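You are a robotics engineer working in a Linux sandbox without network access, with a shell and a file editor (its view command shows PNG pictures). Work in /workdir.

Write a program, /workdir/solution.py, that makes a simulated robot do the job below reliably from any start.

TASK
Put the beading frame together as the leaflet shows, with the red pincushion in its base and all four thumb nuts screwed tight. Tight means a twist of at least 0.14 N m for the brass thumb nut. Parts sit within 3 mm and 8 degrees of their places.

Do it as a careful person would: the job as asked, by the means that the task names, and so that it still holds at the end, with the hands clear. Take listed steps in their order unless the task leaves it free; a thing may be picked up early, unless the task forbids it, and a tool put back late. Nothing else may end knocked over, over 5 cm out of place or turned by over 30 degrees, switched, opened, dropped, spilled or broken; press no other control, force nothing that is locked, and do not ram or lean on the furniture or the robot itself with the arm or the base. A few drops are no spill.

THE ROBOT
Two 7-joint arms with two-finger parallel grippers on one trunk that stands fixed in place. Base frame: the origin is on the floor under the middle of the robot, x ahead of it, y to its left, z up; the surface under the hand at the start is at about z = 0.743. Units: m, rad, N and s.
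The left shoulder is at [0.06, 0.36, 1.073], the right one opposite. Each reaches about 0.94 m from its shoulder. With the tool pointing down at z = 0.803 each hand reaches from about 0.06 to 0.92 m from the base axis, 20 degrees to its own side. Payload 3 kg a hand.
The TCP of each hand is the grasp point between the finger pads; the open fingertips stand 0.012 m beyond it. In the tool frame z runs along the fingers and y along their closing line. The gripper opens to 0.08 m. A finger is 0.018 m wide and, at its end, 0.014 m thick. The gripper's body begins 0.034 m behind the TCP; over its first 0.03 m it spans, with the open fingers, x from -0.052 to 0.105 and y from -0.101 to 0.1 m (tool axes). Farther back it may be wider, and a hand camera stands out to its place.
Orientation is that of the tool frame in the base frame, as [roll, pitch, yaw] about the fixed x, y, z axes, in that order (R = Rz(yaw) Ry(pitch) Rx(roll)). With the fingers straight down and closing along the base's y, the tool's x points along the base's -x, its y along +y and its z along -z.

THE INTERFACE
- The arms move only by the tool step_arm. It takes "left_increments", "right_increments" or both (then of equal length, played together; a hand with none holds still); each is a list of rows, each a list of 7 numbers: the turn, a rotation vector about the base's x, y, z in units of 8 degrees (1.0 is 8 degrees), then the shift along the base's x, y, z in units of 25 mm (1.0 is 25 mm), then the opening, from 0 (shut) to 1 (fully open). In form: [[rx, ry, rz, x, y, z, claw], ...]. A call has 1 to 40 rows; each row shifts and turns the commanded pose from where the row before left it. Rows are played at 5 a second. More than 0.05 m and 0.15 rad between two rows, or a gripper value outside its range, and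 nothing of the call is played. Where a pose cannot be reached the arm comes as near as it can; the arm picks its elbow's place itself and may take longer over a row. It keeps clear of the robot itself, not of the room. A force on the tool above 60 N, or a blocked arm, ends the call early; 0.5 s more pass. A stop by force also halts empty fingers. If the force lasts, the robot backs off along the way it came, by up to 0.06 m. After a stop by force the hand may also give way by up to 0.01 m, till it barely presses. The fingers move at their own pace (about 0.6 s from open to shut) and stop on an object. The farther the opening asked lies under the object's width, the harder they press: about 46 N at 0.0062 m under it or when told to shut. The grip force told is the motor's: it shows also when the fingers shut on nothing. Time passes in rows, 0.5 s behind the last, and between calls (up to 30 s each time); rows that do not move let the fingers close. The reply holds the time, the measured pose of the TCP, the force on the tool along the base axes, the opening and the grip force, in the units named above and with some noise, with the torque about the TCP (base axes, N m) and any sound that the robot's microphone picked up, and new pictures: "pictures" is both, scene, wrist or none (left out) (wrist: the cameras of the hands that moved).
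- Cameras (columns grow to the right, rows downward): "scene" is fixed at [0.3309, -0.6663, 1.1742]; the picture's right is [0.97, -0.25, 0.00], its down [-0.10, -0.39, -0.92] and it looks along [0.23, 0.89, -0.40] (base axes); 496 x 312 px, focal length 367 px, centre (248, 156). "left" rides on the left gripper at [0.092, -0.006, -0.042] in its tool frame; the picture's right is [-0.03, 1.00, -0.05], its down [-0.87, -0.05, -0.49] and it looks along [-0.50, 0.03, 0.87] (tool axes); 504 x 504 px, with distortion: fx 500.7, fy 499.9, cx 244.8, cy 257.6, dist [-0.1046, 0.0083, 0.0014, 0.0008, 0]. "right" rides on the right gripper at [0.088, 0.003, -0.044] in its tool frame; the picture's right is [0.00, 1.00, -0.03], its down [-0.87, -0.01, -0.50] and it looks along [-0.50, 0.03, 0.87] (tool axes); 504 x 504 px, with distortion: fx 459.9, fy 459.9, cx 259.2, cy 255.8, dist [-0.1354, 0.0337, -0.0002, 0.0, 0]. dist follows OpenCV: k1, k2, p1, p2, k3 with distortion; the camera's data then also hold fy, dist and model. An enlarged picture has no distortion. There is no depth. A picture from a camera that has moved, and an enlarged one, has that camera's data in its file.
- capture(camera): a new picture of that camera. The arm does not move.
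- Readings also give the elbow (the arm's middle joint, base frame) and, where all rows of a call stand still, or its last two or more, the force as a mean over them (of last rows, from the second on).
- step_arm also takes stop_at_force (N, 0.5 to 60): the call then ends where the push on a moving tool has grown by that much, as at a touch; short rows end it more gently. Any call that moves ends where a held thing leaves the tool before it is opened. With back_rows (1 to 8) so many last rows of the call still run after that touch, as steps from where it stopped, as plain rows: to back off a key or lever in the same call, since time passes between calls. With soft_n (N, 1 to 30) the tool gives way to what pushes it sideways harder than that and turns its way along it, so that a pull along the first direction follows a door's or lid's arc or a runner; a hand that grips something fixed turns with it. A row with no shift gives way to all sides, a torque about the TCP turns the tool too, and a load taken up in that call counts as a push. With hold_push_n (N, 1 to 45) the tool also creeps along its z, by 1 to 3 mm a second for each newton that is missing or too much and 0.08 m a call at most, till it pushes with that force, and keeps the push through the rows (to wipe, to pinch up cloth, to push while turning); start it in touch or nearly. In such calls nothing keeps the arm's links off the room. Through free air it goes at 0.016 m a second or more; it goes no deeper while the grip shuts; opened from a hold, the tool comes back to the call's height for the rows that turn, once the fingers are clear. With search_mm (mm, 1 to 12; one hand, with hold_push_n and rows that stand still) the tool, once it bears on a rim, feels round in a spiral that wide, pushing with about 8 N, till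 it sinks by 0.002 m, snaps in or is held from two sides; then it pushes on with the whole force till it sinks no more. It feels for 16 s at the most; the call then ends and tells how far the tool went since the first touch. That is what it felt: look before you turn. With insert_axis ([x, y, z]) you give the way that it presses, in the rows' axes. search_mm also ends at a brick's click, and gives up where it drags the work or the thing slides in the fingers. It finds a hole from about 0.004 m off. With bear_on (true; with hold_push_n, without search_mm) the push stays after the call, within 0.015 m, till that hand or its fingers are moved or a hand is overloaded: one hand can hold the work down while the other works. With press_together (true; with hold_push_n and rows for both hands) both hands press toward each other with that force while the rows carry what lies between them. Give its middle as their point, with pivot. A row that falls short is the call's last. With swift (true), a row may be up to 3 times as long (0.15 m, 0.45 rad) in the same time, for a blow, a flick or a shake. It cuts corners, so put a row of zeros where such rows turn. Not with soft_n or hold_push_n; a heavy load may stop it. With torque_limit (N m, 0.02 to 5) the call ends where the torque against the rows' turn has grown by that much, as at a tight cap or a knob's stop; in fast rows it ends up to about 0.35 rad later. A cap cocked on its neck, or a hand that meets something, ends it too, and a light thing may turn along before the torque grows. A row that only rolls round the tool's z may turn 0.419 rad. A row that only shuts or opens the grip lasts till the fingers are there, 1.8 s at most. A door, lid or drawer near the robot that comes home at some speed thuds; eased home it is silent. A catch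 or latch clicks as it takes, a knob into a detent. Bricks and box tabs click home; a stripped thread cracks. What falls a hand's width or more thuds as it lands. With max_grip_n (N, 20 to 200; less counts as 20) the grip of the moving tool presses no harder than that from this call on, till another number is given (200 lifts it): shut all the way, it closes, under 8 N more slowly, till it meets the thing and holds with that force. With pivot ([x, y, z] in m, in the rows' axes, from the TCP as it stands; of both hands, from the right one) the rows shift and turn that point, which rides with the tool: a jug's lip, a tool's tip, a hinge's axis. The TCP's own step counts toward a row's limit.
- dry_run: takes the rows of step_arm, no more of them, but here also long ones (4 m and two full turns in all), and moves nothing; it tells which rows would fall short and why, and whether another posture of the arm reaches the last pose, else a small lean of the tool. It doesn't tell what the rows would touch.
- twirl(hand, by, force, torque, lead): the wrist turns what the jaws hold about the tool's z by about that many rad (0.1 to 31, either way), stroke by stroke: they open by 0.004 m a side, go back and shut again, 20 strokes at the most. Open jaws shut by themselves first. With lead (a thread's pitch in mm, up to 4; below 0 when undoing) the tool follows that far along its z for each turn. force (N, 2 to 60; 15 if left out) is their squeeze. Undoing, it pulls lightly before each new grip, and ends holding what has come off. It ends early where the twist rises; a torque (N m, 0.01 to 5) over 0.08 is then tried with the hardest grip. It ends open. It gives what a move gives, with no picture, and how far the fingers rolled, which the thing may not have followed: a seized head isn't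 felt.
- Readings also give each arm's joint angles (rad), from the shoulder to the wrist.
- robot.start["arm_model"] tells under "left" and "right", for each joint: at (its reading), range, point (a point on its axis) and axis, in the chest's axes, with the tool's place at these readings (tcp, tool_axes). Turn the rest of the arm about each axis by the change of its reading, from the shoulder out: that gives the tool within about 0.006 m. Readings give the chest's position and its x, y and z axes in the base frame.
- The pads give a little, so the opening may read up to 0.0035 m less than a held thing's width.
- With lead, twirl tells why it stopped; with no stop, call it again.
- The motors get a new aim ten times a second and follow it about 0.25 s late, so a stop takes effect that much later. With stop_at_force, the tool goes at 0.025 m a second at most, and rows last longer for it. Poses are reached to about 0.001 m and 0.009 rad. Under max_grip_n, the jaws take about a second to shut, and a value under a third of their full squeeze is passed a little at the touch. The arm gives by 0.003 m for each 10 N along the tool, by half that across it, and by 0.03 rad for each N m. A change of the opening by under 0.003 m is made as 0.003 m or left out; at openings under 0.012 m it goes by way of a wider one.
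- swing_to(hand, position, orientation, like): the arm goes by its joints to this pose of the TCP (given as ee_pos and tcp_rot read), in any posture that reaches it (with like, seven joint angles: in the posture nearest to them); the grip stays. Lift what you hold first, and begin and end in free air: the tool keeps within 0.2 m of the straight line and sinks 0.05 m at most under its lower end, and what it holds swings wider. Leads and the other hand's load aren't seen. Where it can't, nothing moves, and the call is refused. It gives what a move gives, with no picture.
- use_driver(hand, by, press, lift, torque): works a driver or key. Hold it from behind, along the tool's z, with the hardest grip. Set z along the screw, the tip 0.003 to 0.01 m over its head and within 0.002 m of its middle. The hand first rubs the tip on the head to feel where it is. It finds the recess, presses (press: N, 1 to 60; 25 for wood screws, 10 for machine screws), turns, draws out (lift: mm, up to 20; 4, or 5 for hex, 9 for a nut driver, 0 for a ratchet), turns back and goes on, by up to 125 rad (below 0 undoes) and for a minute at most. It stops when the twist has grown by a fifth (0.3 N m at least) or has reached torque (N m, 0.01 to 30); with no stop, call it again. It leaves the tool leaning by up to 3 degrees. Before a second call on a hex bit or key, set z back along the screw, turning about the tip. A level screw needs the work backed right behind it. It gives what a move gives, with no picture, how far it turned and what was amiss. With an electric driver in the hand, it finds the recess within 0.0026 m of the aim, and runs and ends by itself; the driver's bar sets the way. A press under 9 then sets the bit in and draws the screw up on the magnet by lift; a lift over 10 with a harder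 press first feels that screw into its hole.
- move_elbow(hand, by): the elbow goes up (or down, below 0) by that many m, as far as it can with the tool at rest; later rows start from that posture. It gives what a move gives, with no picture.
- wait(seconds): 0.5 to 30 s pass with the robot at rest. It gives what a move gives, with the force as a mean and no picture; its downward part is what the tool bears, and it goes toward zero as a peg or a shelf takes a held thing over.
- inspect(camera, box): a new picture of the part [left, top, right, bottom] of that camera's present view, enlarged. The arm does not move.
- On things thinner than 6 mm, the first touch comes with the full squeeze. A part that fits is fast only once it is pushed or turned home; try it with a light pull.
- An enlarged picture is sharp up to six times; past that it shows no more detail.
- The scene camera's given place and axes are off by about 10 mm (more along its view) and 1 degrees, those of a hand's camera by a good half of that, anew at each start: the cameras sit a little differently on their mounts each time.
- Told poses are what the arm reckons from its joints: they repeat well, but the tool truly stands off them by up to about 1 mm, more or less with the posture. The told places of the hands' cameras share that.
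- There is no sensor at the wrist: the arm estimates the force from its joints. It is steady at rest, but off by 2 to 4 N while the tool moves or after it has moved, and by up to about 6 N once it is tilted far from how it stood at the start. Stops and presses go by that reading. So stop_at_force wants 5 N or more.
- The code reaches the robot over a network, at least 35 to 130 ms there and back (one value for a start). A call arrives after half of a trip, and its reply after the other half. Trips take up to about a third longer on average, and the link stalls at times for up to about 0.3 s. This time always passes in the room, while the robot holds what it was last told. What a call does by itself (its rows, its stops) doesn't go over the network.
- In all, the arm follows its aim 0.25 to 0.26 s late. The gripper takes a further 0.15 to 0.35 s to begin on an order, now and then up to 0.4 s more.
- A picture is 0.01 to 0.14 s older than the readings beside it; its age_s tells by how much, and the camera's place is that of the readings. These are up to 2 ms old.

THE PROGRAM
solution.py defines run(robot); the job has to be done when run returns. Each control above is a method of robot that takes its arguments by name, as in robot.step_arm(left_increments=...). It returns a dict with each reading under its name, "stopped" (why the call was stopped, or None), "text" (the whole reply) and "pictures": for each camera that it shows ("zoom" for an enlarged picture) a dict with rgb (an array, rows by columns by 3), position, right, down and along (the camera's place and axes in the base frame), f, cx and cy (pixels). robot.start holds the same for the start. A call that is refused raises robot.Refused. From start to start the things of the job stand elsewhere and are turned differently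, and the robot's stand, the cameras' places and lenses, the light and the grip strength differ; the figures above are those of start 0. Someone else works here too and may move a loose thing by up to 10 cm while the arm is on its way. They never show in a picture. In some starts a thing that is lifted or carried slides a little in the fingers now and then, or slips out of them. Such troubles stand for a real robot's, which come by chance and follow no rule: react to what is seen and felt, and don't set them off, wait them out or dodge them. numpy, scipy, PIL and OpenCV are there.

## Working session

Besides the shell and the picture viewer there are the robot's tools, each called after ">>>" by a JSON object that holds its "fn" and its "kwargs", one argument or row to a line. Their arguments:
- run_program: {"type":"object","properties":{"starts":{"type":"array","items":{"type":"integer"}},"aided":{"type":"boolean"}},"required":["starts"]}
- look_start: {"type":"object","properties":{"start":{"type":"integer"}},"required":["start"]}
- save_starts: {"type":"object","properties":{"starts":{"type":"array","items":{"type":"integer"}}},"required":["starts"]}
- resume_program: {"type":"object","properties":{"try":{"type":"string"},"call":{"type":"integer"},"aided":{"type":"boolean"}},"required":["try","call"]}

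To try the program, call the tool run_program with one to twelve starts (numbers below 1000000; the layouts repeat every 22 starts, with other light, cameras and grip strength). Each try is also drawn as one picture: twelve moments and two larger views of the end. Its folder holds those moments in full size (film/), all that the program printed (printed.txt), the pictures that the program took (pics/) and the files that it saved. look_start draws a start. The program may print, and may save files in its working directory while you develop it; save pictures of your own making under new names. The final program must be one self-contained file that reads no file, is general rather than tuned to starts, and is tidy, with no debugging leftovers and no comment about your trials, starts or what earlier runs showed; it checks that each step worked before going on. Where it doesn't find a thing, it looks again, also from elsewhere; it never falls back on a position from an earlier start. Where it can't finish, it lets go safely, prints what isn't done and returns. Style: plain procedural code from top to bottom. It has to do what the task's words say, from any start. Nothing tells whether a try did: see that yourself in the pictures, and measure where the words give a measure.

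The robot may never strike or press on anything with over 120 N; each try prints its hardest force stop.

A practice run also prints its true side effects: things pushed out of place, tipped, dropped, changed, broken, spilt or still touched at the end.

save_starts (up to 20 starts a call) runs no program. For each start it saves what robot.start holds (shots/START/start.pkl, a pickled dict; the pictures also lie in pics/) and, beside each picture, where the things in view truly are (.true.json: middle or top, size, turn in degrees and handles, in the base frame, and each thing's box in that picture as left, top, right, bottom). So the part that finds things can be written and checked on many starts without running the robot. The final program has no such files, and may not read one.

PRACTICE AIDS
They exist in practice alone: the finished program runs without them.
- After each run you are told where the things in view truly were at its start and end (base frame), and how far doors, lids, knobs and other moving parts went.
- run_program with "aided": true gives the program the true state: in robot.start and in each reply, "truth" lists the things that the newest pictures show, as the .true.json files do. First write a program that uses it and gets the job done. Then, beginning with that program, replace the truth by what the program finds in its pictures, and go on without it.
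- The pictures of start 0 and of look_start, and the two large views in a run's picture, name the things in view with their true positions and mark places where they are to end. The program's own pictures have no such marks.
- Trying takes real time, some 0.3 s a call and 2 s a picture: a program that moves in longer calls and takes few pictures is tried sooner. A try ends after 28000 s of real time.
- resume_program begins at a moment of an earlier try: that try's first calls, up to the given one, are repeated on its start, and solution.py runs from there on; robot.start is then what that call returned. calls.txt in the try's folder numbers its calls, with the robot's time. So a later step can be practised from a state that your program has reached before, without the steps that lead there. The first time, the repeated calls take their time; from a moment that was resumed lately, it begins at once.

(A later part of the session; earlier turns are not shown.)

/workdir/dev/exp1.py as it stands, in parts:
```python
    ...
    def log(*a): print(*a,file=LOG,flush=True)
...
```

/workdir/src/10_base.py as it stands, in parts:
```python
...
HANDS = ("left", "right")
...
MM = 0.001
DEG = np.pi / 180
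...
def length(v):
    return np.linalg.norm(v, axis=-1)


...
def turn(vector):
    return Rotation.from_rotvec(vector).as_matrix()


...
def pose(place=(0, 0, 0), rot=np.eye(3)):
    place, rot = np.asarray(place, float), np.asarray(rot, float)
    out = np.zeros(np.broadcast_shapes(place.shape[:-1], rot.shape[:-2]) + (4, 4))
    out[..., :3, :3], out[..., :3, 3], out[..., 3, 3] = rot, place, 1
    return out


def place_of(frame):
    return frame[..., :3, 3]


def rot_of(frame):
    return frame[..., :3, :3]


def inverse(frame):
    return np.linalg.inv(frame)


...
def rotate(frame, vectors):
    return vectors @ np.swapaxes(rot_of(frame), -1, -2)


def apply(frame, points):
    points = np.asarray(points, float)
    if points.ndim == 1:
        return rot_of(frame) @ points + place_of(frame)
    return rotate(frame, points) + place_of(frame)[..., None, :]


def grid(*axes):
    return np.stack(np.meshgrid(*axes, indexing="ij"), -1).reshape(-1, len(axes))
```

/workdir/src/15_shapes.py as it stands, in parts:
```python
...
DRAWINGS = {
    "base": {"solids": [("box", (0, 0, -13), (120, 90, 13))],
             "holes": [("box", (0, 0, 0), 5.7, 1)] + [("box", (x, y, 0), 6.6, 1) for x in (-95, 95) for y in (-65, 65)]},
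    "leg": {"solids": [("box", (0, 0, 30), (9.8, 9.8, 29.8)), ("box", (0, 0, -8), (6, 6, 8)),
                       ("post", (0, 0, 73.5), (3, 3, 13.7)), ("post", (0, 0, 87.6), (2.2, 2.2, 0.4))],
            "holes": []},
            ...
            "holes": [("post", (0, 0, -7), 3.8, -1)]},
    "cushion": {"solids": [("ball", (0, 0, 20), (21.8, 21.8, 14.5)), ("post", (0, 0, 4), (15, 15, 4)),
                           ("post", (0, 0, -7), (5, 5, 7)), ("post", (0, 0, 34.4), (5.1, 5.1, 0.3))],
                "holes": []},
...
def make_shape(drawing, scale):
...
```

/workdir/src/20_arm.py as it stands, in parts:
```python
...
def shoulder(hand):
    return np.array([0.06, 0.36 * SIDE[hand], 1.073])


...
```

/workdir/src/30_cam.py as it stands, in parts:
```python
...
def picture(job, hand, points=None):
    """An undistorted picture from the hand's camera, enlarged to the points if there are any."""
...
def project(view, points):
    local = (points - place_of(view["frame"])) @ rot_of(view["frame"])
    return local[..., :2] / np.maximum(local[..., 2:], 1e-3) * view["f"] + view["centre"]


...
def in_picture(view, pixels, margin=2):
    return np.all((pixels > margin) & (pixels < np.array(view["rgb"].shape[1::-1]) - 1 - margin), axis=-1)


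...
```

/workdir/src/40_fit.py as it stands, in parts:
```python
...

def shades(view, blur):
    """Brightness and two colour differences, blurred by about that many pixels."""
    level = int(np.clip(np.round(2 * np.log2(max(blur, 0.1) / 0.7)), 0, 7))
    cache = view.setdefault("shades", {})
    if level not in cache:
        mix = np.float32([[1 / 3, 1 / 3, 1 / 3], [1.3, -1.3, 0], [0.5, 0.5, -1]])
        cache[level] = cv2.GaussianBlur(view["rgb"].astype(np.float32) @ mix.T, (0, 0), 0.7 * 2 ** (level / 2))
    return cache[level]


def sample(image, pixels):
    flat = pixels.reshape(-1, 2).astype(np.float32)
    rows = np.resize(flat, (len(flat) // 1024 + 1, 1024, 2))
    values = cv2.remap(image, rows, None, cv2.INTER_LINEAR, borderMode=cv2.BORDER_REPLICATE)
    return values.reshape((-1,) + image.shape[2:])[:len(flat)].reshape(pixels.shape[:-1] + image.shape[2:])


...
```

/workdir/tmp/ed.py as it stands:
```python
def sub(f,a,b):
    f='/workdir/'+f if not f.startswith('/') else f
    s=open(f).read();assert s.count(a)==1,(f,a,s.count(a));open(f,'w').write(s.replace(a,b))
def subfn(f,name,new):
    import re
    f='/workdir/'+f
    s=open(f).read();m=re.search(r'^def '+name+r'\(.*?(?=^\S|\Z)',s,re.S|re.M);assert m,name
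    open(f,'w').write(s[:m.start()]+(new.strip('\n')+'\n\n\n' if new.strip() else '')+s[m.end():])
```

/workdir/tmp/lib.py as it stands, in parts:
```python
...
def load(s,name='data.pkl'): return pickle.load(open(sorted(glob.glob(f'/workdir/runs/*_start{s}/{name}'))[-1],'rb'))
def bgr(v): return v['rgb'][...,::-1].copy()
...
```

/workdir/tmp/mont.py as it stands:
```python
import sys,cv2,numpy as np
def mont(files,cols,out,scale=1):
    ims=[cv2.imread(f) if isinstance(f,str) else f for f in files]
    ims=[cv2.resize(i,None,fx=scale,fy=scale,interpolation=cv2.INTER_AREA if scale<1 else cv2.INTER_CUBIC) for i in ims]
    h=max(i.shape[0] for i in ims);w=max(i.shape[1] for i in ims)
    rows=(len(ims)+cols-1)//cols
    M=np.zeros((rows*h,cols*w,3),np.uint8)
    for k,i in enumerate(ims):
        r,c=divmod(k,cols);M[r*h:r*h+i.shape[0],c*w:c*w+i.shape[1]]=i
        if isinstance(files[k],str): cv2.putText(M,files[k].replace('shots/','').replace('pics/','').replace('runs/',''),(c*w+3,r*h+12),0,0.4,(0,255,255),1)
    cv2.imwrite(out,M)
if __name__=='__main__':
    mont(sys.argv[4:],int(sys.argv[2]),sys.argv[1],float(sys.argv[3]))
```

View /workdir/tmp/a.png

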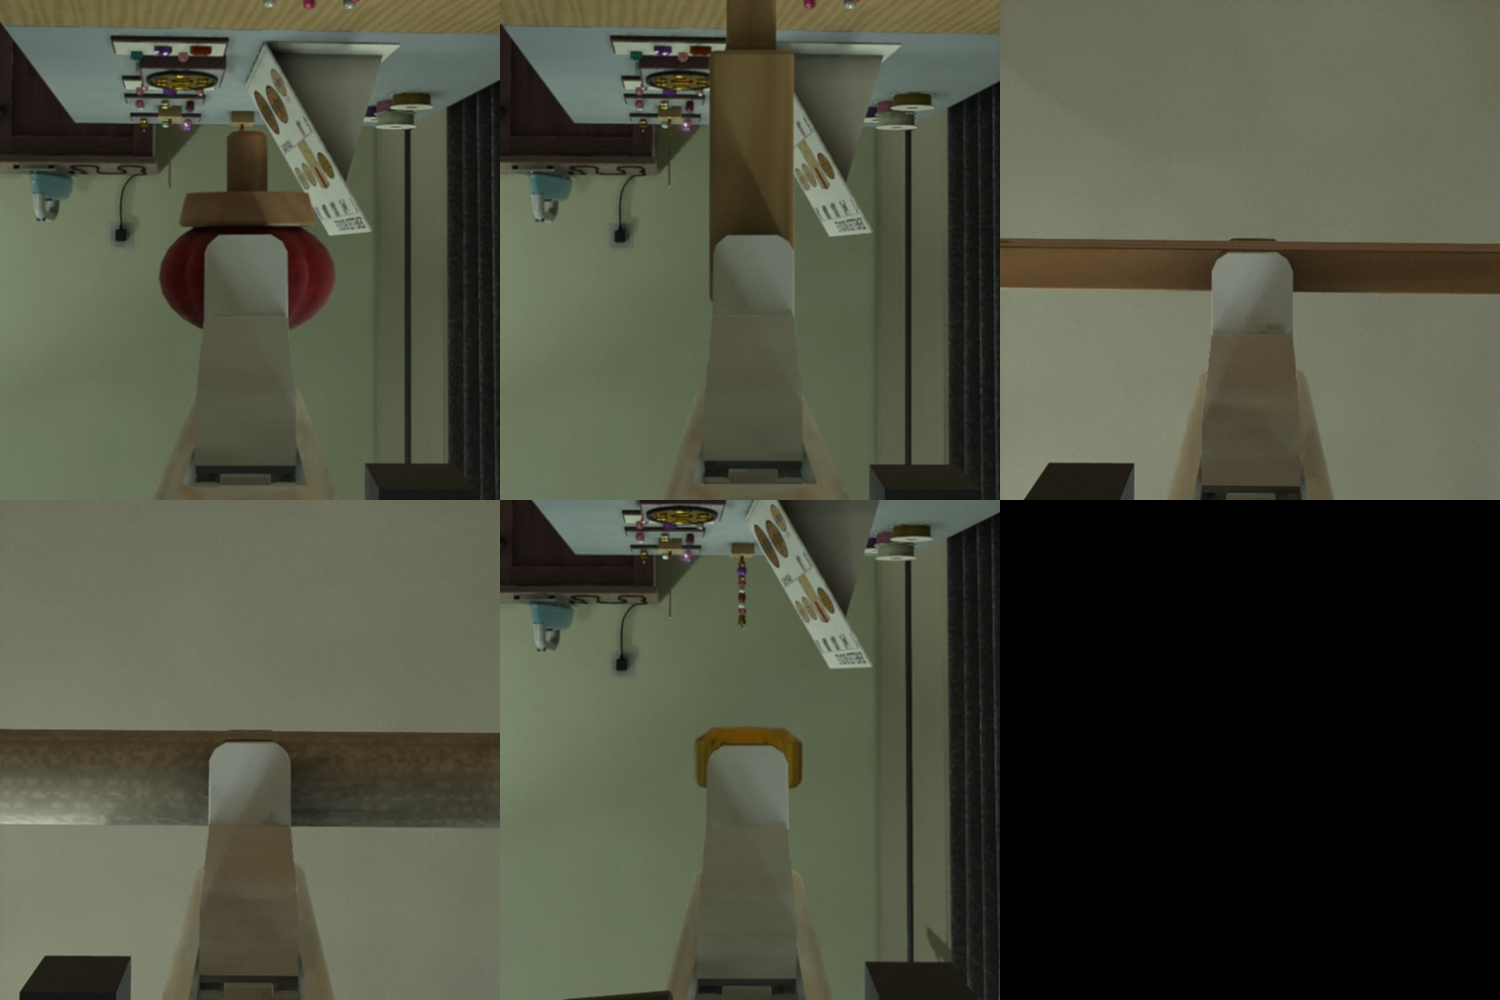

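View /workdir/tmp/b.png

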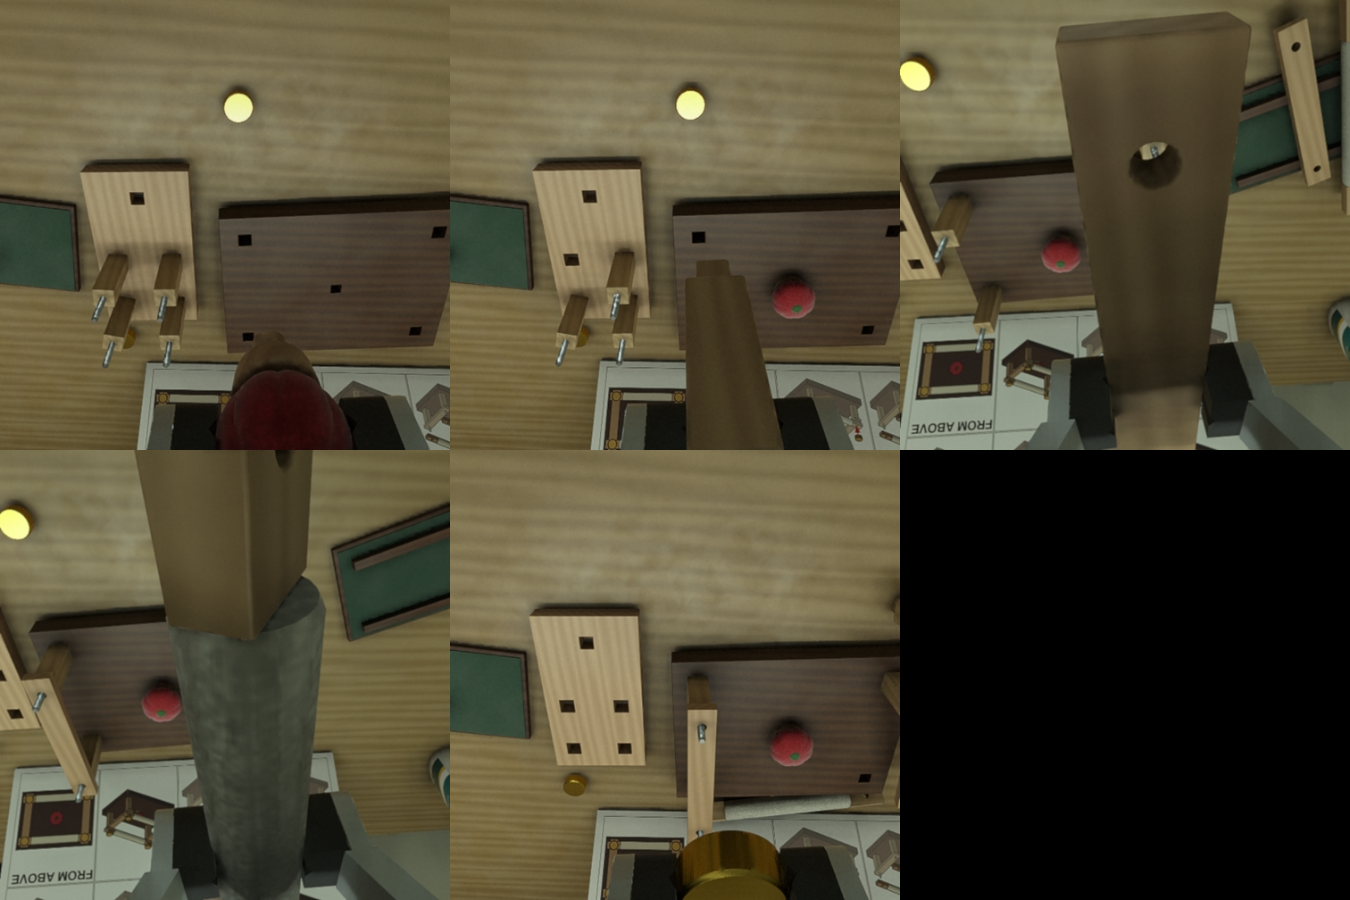

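```bash
cd /workdir && cat > tmp/v2.py <<'E'
exec(open('/workdir/tmp/lib.py').read())
import json
D=load(2,'exp.pkl')
for k,px in (('cushion',[(247,131),(227,160),(267,160),(185,193),(309,193),(180,224),(314,224),(160,277),(335,277),(247,234),(204,300),(288,300),(247,316),(195,464),(298,464),(156,499),(337,499),(196,392)]),('nut',[(247,227),(195,260),(302,260),(200,287),(247,243)])):
    v=D[k][1];f=D[k][2];e=place_of(v['frame'])
    for p in px:
        r=rotate(v['frame'],np.r_[(np.array(p)*504/500-v['centre'])/v['f'],1]);P=e+r*(f[1,3]-e[1])/r[1]
        print(k,p,((P-place_of(f))*1e3)[[0,2]].round(1),'rel tcp',round((P[2]-1.05)*1e3,1))
    print(e,place_of(f))
for S in range(22):
    fs=glob.glob(f'shots/{S}/pics/*.true.json');T={}
    for f in fs:
        j=json.load(open(f))
        for t in (j if isinstance(j,list) else j['things']): T[(t['name'],tuple(t['centre']))]=t
    if S==0: print(*[(t['name'],t['size']) for t in T.values()])
    b=[t for t in T.values() if 'base' in t['name']]
    if not b: continue
    b=b[0];print(S,b['centre'],b['size'],b['yaw'],end=' ')
    f=pose(b['centre'],turn(Z*b['yaw']*DEG));sz=np.array(b['size'][:2]);h=sz/2-.025*sz.max()/.24
    P=apply(f,grid([-h[0],h[0]],[-h[1],h[1]],[0]))
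    print([length((P-shoulder(h))[:,:2]).round(2) for h in HANDS])
E
python3 tmp/v2.py
```

```text
cushion (247, 131) [  0.4 -15.3] rel tcp -38.4
cushion (227, 160) [-4.4 -8.2] rel tcp -31.3
cushion (267, 160) [ 5.3 -8.3] rel tcp -31.3
cushion (185, 193) [-14.5  -0.2] rel tcp -23.2
cushion (309, 193) [15.5 -0.3] rel tcp -23.3
cushion (180, 224) [-15.7   7.3] rel tcp -15.7
cushion (314, 224) [16.8  7.2] rel tcp -15.8
cushion (160, 277) [-20.5  20.2] rel tcp -2.9
cushion (335, 277) [21.9 20. ] rel tcp -3.0
cushion (247, 234) [0.5 9.7] rel tcp -13.3
cushion (204, 300) [-9.8 25.7] rel tcp 2.6
cushion (288, 300) [10.5 25.6] rel tcp 2.6
cushion (247, 316) [ 0.6 29.5] rel tcp 6.5
cushion (195, 464) [-11.7  65. ] rel tcp 42.0
cushion (298, 464) [13.  64.9] rel tcp 41.9
cushion (156, 499) [-21.   73.4] rel tcp 50.3
cushion (337, 499) [22.4 73.2] rel tcp 50.2
cushion (196, 392) [-11.6  47.8] rel tcp 24.8
[0.499 0.2   1.04 ] [ 0.499 -0.079  1.027]
nut (247, 227) [ 0.3 -7.1] rel tcp -15.0
nut (195, 260) [-12.4   0.9] rel tcp -7.0
nut (302, 260) [13.7  0.9] rel tcp -7.0
nut (200, 287) [-11.2   7.5] rel tcp -0.4
nut (247, 243) [ 0.3 -3.2] rel tcp -11.1
[0.499 0.203 1.022] [ 0.499 -0.08   1.042]
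('red pincushion', [0.04, 0.04, 0.045]) ('frame leg', [0.019, 0.019, 0.097]) ('frame leg', [0.019, 0.019, 0.097]) ('frame leg', [0.019, 0.019, 0.097]) ('frame leg', [0.019, 0.019, 0.097]) ('side slat', [0.022, 0.155, 0.009]) ('taped roller', [0.214, 0.021, 0.021]) ('side slat', [0.022, 0.155, 0.009]) ('taped roller', [0.214, 0.021, 0.021]) ('brass thumb nut', [0.024, 0.024, 0.013]) ('brass thumb nut', [0.024, 0.024, 0.013]) ('brass thumb nut', [0.024, 0.024, 0.013]) ('brass thumb nut', [0.024, 0.024, 0.013]) ('leg block', [0.093, 0.168, 0.019]) ('nut board', [0.108, 0.108, 0.01]) ('spray bottle', [0.111, 0.058, 0.27])
3 [0.676, 0.071, 0.752] [0.236, 0.177, 0.026] -55.0 [array([0.57, 0.64, 0.74, 0.79]), array([0.69, 0.82, 0.69, 0.82])]
6 [0.663, 0.056, 0.747] [0.238, 0.179, 0.026] -82.0 [array([0.57, 0.68, 0.69, 0.78]), array([0.73, 0.83, 0.63, 0.76])]
10 [0.673, 0.131, 0.749] [0.234, 0.176, 0.025] -75.0 [array([0.55, 0.66, 0.67, 0.76]), array([0.77, 0.88, 0.69, 0.81])]
11 [0.585, 0.258, 0.757] [0.227, 0.17, 0.025] -77.0 [array([0.45, 0.56, 0.53, 0.63]), array([0.82, 0.91, 0.71, 0.81])]
12 [0.72, 0.143, 0.749] [0.233, 0.175, 0.025] -100.0 [array([0.62, 0.75, 0.65, 0.77]), array([0.86, 0.94, 0.72, 0.81])]
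16 [0.751, 0.091, 0.755] [0.23, 0.173, 0.025] -116.0 [array([0.69, 0.82, 0.68, 0.8 ]), array([0.88, 0.94, 0.71, 0.79])]
18 [0.7, 0.071, 0.75] [0.23, 0.173, 0.025] -85.0 [array([0.61, 0.72, 0.7 , 0.8 ]), array([0.77, 0.87, 0.67, 0.79])]
20 [0.683, 0.089, 0.76] [0.24, 0.18, 0.026] -76.0 [array([0.57, 0.68, 0.7 , 0.79]), array([0.75, 0.87, 0.68, 0.8 ])]
21 [0.663, 0.13, 0.752] [0.231, 0.173, 0.025] -136.0 [array([0.64, 0.74, 0.55, 0.67]), array([0.87, 0.88, 0.68, 0.69])]
```

```bash
cd /workdir && python3 - <<'E'
exec(open('/workdir/tmp/ed.py').read())
sub('src/15_shapes.py','''[("ball", (0, 0, 20), (21.8, 21.8, 14.5)), ("post", (0, 0, 4), (15, 15, 4)),
                           ("post", (0, 0, -7), (5, 5, 7)), ("post", (0, 0, 34.4), (5.1, 5.1, 0.3))]''','''[("ball", (0, 0, 19.2), (21.7, 21.7, 14.3)), ("post", (0, 0, 4), (15.6, 15.6, 4)),
                           ("post", (0, 0, -7.5), (5, 5, 7.5)), ("post", (0, 0, 33.3), (5.1, 5.1, 0.3))]''')
E
cat >> tmp/lib.py <<'E'
def data(S):
    D=load(S);job=D['job']
    for v in D['survey']+D['cal']+[v for n in D['near'] for v in n[2]]: v['frame']=v['told']@job['mount_error'][v['hand']]
    job['shapes']={k:make_shape(d,job['scale']) for k,d in DRAWINGS.items()}
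    return D,job
E
cat > tmp/v3.py <<'E'
exec(open('/workdir/tmp/lib.py').read())
for S in (0,2,4,5,6,7,9,10,15,18,20,21):
    D,job=data(S);P=apply(job['base'],grid([-.095,.095],[-.065,.065],[0])*job['scale'])
    print(S,len(D['survey']),len(D['cal']),round(job['table'],4),[length((P-shoulder(h))[:,:2]).round(2) for h in HANDS])
D,job=data(7);print(type(D['truth']),D['truth'][0] if isinstance(D['truth'],list) else list(D['truth'].items())[0])
mont([bgr(v) for v in D['survey']],5,'tmp/a.png',.6)
E
python3 tmp/v3.py
```

```text
0 14 14 0.7433 [array([0.54, 0.66, 0.55, 0.67]), array([0.81, 0.87, 0.66, 0.73])]
2 14 14 0.7326 [array([0.61, 0.73, 0.71, 0.82]), array([0.73, 0.83, 0.62, 0.74])]
4 14 14 0.7495 [array([0.71, 0.83, 0.77, 0.88]), array([0.78, 0.88, 0.67, 0.78])]
5 14 14 0.747 [array([0.64, 0.73, 0.53, 0.65]), array([0.82, 0.81, 0.64, 0.63])]
6 14 14 0.7335 [array([0.57, 0.68, 0.69, 0.78]), array([0.73, 0.83, 0.64, 0.76])]
7 14 14 0.7346 [array([0.76, 0.88, 0.79, 0.91]), array([0.87, 0.96, 0.74, 0.85])]
9 14 14 0.7461 [array([0.52, 0.63, 0.6 , 0.71]), array([0.92, 1.03, 0.84, 0.96])]
10 14 14 0.7363 [array([0.76, 0.67, 0.66, 0.55]), array([0.81, 0.69, 0.88, 0.77])]
15 14 14 0.739 [array([0.44, 0.55, 0.52, 0.62]), array([0.84, 0.93, 0.73, 0.84])]
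18 14 14 0.7383 [array([0.6 , 0.72, 0.7 , 0.8 ]), array([0.77, 0.87, 0.68, 0.79])]
20 14 14 0.7464 [array([0.57, 0.68, 0.69, 0.79]), array([0.75, 0.87, 0.67, 0.8 ])]
21 14 14 0.7395 [array([0.67, 0.55, 0.74, 0.64]), array([0.69, 0.68, 0.87, 0.87])]
<class 'dict'> ('red pincushion', [{'name': 'red pincushion', 'centre': [0.832, -0.317, 0.76], 'size': [0.042, 0.042, 0.047], 'yaw': 168.0, 'tilt': 0, 'foot_top_z': [0.736, 0.783]}])
```

View /workdir/tmp/a.png

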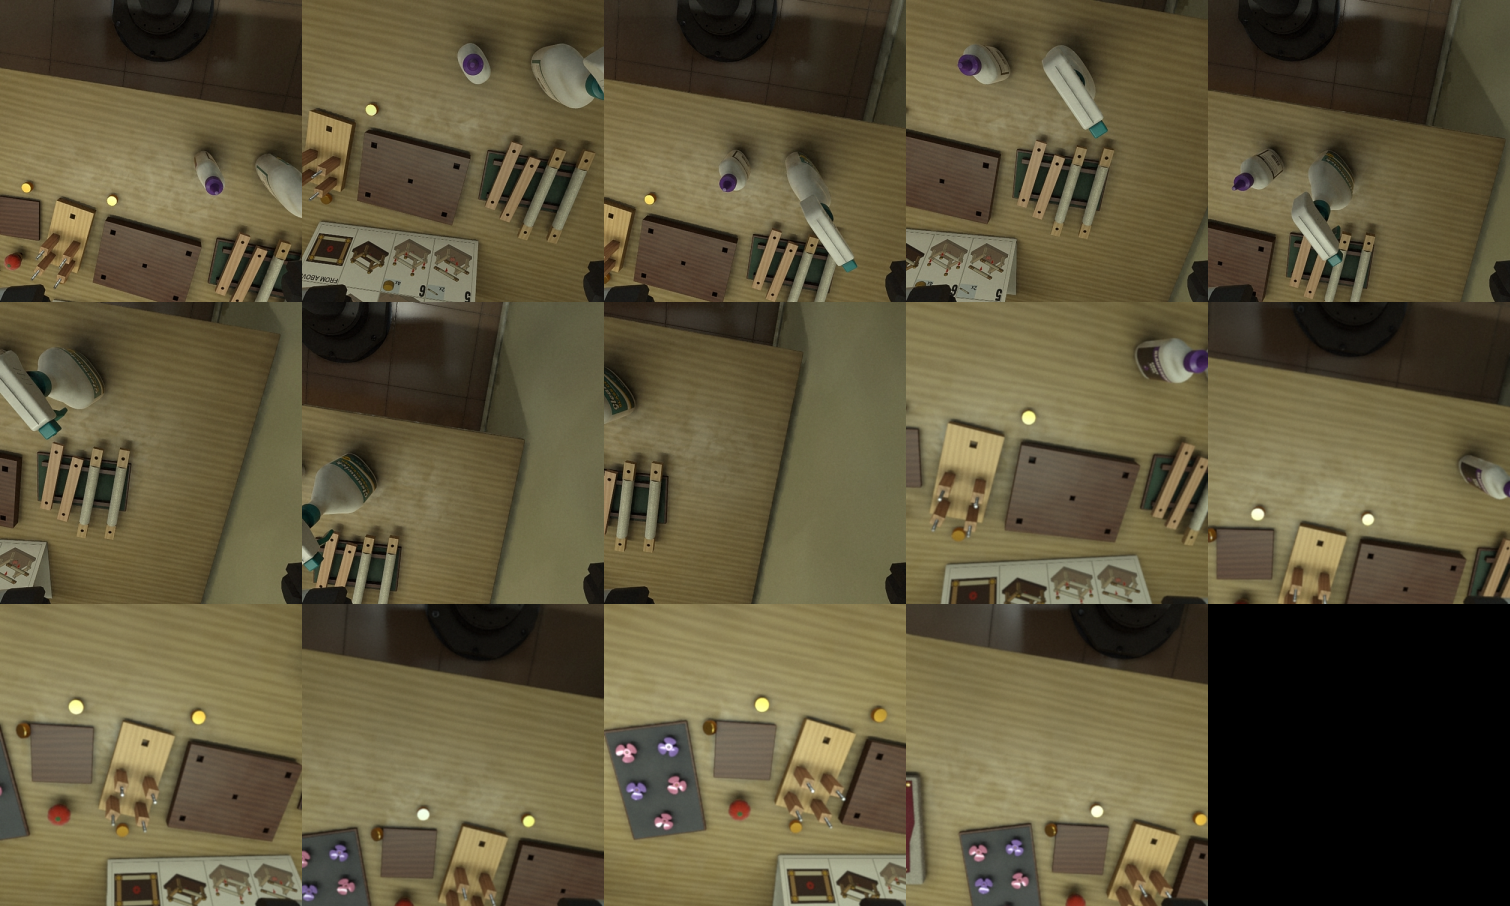

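```bash
cd /workdir && cat > src/50_relief.py <<'E'


# ---------------------------------------------------------------- the heights of everything on the table

MAP_CORNER = np.array([0.1, -0.85])
MAP_SIZE = np.array([1.1, 1.9])
RELIEF_CELL = 0.005
TALLEST = 0.31


def cell_places(low, counts, cell):
    return (grid(*map(np.arange, counts)) * cell + low).reshape(*counts, 2)


def at_height(places, z):
    return np.concatenate([places[..., :2], np.broadcast_to(np.asarray(z)[..., None], places.shape[:-1] + (1,))], -1)


def level_mapping(view, z, shrink=1):
    """The homography from (x, y) at height z to the pixels of the shrunk picture."""
    centre = (view["centre"] + 0.5) / shrink - 0.5
    lens = np.array([[view["f"] / shrink, 0, centre[0]], [0, view["f"] / shrink, centre[1]], [0, 0, 1]])
    return lens @ rot_of(view["frame"]).T @ np.c_[X, Y, z * Z - place_of(view["frame"])]


def past_the_fingers(view, shrink):
    """1 for the pixels of the shrunk picture that the open fingers leave free."""
    rows, columns = (np.indices(np.array(view["rgb"].shape[:2]) // shrink) + 0.5) * shrink
    return np.float32((rows - view["centre"][1] < 0.33 * view["f"]) | (abs(columns - view["centre"][0]) < 0.3 * view["f"]))


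def surface_heights(view, others, table):
    """Per pixel of the shrunk picture: the height at which the other pictures match it best, and whether they do."""
    eye = view["frame"][2, 3]
    steps = np.r_[np.arange(-1.2, -0.2, 0.05), np.arange(0, 1 / max(eye - table - TALLEST, 0.15) - 1 / (eye - table), 0.03)]
    levels, costs = eye - 1 / (1 / (eye - table) + steps), []
    for z in levels:
        back, misfits = inverse(level_mapping(view, z, 3)), []
        for other in others:
            seen = cv2.warpPerspective(other["small"], level_mapping(other, z, 3) @ back, view["small"].shape[1::-1],
                                       flags=cv2.INTER_LINEAR | cv2.WARP_INVERSE_MAP)
            change = seen - view["small"]
            broad = cv2.blur(change, (9, 9))
            misfit = abs(change - broad) + 0.5 * np.maximum(abs(broad) - np.float32([0.12, 0.06, 0.08, 0]), 0)
            misfit = np.minimum(cv2.transform(misfit, np.float32([[1, 1, 1, 0]])), 0.25)
            misfits.append(np.where(seen[..., 3] > 0.99, cv2.blur(misfit, (5, 5)), np.float32(0.09)))
        cost = np.sort(misfits, axis=0)[:3].mean(0)
        costs.append(0.6 * cost + 0.4 * cv2.blur(cost, (13, 13)) + 0.004 * (abs(z - table) > MM))
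    return np.dstack([levels[np.argmin(costs, axis=0)], (np.min(costs, axis=0) < 0.085) * view["small"][..., 3]]).astype(np.float32)


def measure_relief(views, table):
    """A map of heights over the table. What no picture shows to be free counts as taken."""
    for view in views:
        shade = np.log(cv2.resize(view["rgb"].astype(np.float32), None, fx=1 / 3, fy=1 / 3, interpolation=cv2.INTER_AREA) + 20)
        view["small"] = np.dstack([cv2.GaussianBlur(shade @ MIX.T, (0, 0), 0.7), past_the_fingers(view, 3)])
    places = cell_places(MAP_CORNER, np.round(MAP_SIZE / RELIEF_CELL).astype(int), RELIEF_CELL)
    ground = np.array([sample(view["small"], pixels := project(view, at_height(places[::3, ::3], table)))[..., :3]
                       * np.where(in_picture(view, pixels * 1.0), 1, np.nan)[..., None] for view in views]) if False else None
    even_out(views, places[::3, ::3], table)
    levels = np.arange(0.01, TALLEST, 0.01)
    free, taken = np.zeros((2, len(levels)) + places.shape[:2], np.float32)
    for view in views:
        others = sorted(views, key=lambda other: length(place_of(other["frame"]) - place_of(view["frame"])))[1:8]
        surface = surface_heights(view, others, table)
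        view["surface"] = surface
        for index, level in enumerate(levels):
            mapping = level_mapping(view, table + level, 3) @ [[0, RELIEF_CELL, MAP_CORNER[0]], [RELIEF_CELL, 0, MAP_CORNER[1]], [0, 0, 1]]
            height, sure = cv2.split(cv2.warpPerspective(surface, mapping, places.shape[1::-1], flags=cv2.INTER_NEAREST | cv2.WARP_INVERSE_MAP))
            over = table + level - height
            free[index] += sure * (over > 0.005)
            taken[index] += sure * (over <= 0.005) * np.where(over > -0.03, 1, 0.15)
    solid = (taken > free) & (taken >= 2)
    unseen = np.cumprod(free <= taken, axis=0) > 0
    return ndimage.median_filter(((solid | unseen) * levels[:, None, None]).max(0), 3)


def even_out(views, places, table):
    """Takes the differences of exposure and colour cast out of the shrunk pictures."""
    pixels = [project(view, at_height(places, table)) for view in views]
    shades_seen = [sample(view["small"], (where + 0.5) / 3 - 0.5)[..., :3] for view, where in zip(views, pixels)]
    inside = [in_picture(view, where) for view, where in zip(views, pixels)]
    rows, gaps = [np.ones(len(views))], [np.zeros(3)]
    for a, b in itertools.combinations(range(len(views)), 2):
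        if (both := inside[a] & inside[b]).sum() > 200:
            rows.append(np.eye(len(views))[a] - np.eye(len(views))[b])
            gaps.append(np.median((shades_seen[a] - shades_seen[b])[both], axis=0))
    for view, cast in zip(views, np.linalg.lstsq(np.array(rows), np.array(gaps), rcond=None)[0]):
        view["small"][..., :3] -= cast
E
python3 - <<'E'
exec(open('/workdir/tmp/ed.py').read())
sub('src/40_fit.py','''        mix = np.float32([[1 / 3, 1 / 3, 1 / 3], [1.3, -1.3, 0], [0.5, 0.5, -1]])
''','')
sub('src/40_fit.py','@ mix.T','@ MIX.T')
sub('src/40_fit.py','def shades(','''MIX = np.float32([[1 / 3, 1 / 3, 1 / 3], [1.3, -1.3, 0], [0.5, 0.5, -1]])


def shades(''')
sub('src/50_relief.py','''    ground = np.array([sample(view["small"], pixels := project(view, at_height(places[::3, ::3], table)))[..., :3]
                       * np.where(in_picture(view, pixels * 1.0), 1, np.nan)[..., None] for view in views]) if False else None
''','')
E
cat >> tmp/lib.py <<'E'
def heat(H,top=.31): return cv2.applyColorMap(np.uint8(np.clip(np.sqrt(np.maximum(H,0)/top),0,1)*255),cv2.COLORMAP_TURBO)
def ortho(views,z,cell=.005):
    P=cell_places(MAP_CORNER,np.round(MAP_SIZE/cell).astype(int),cell);A=[]
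    for v in views:
        px=project(v,at_height(P,z));a=sample(bgr(v).astype(np.float32),px);a[~in_picture(v,px)]=np.nan;A.append(a)
    import warnings;warnings.simplefilter('ignore')
    return np.uint8(np.nan_to_num(np.nanmedian(A,0)))
E
cat > tmp/r1.py <<'E'
exec(open('/workdir/tmp/lib.py').read())
ims=[]
for S in map(int,sys.argv[1:]):
    D,job=data(S);t=time.time();H=measure_relief(D['survey'],job['table']);print(time.time()-t)
    ims+=[ortho(D['survey'],job['table']+.01),heat(H)]
    if S==7: mont([heat(v['surface'][...,0]-job['table'])*(v['surface'][...,1:]>0) for v in D['survey']],5,'tmp/b.png',1.5)
mont(ims,4,'tmp/a.png',1)
E
python3 tmp/r1.py 7 0 5 15 18 20
```

```text
10.918636798858643
11.215420246124268
11.084809303283691
10.401181936264038
10.629734992980957
11.23821473121643
```

View /workdir/tmp/a.png

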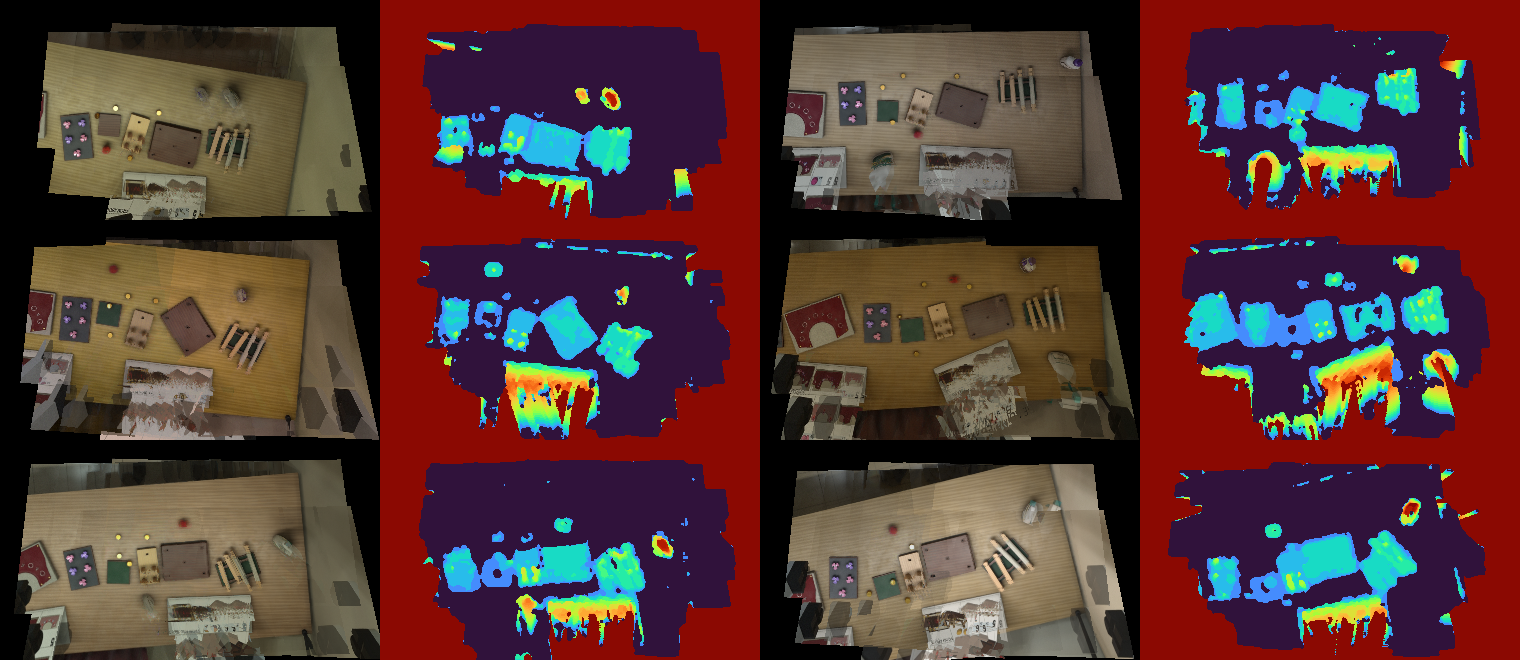

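View /workdir/tmp/b.png

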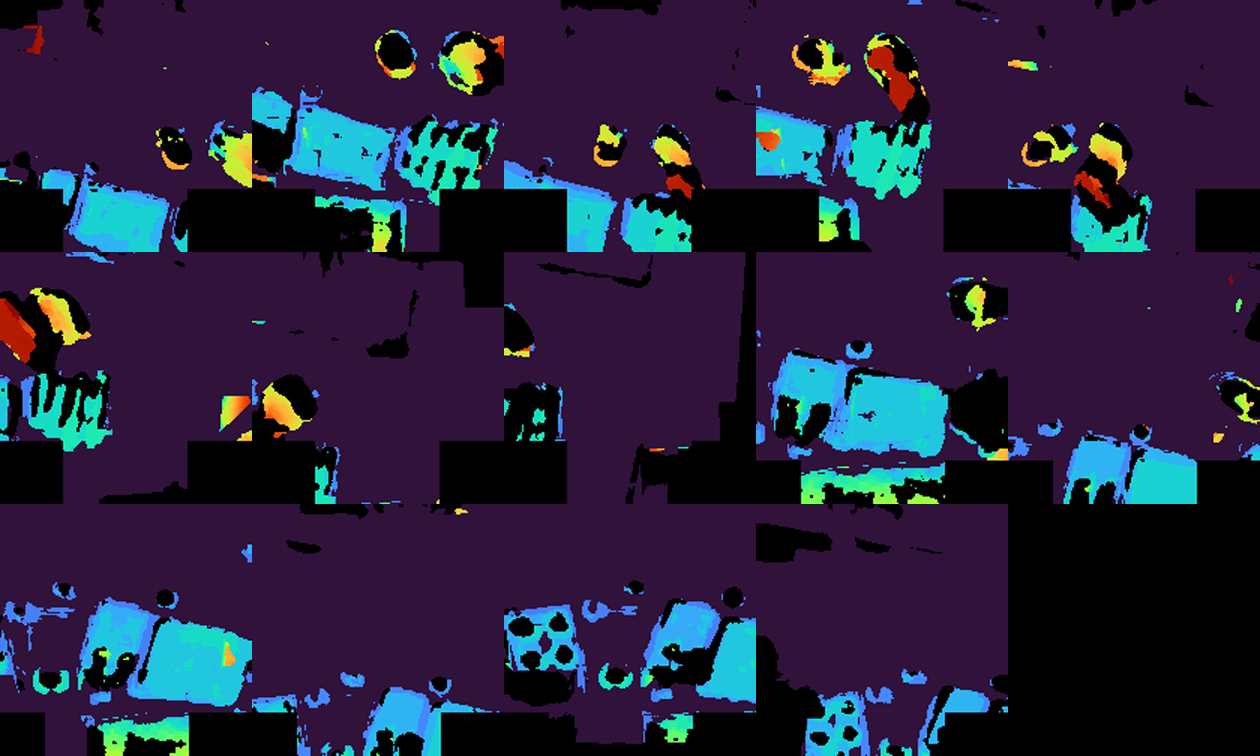

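```bash
cd /workdir && cat > tmp/v4.py <<'E'
exec(open('/workdir/tmp/lib.py').read())
ims=[]
for S in (6,15,21,7,10):
    D,job=data(S)
    for t in D['truth']['brass thumb nut']:
        if t['tilt']:
            print(S,t)
            for n,c,vs in D['near']:
                if 'nut' in n and length(np.array(c)-t['centre'])<.03:
                    for v in vs[:3]:
                        p=project(v,np.array(t['centre']));r=.028*v['f']/length(place_of(v['frame'])-c)
                        ims.append(cv2.warpAffine(bgr(v),np.array([[r/125,0,p[0]-r],[0,r/125,p[1]-r]]),(250,250),flags=cv2.WARP_INVERSE_MAP|1))
                    print(len(vs))
mont(ims,6,'tmp/a.png',1)
E
python3 tmp/v4.py
```

```text
6 {'name': 'brass thumb nut', 'centre': [0.75, -0.325, 0.746], 'size': [0.026, 0.026, 0.014], 'yaw': 87.0, 'tilt': 90, 'foot_top_z': [0.728, 0.764]}
3
15 {'name': 'brass thumb nut', 'centre': [0.582, -0.156, 0.75], 'size': [0.024, 0.024, 0.013], 'yaw': 99.0, 'tilt': 90, 'foot_top_z': [0.735, 0.764]}
3
21 {'name': 'brass thumb nut', 'centre': [0.641, -0.193, 0.746], 'size': [0.025, 0.025, 0.013], 'yaw': 104.0, 'tilt': 180, 'foot_top_z': [0.739, 0.753]}
3
7 {'name': 'brass thumb nut', 'centre': [0.678, -0.366, 0.747], 'size': [0.025, 0.025, 0.014], 'yaw': -86.0, 'tilt': 37, 'foot_top_z': [0.733, 0.761]}
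3
10 {'name': 'brass thumb nut', 'centre': [0.71, -0.202, 0.748], 'size': [0.025, 0.025, 0.014], 'yaw': 151.0, 'tilt': 46, 'foot_top_z': [0.731, 0.764]}
3
```

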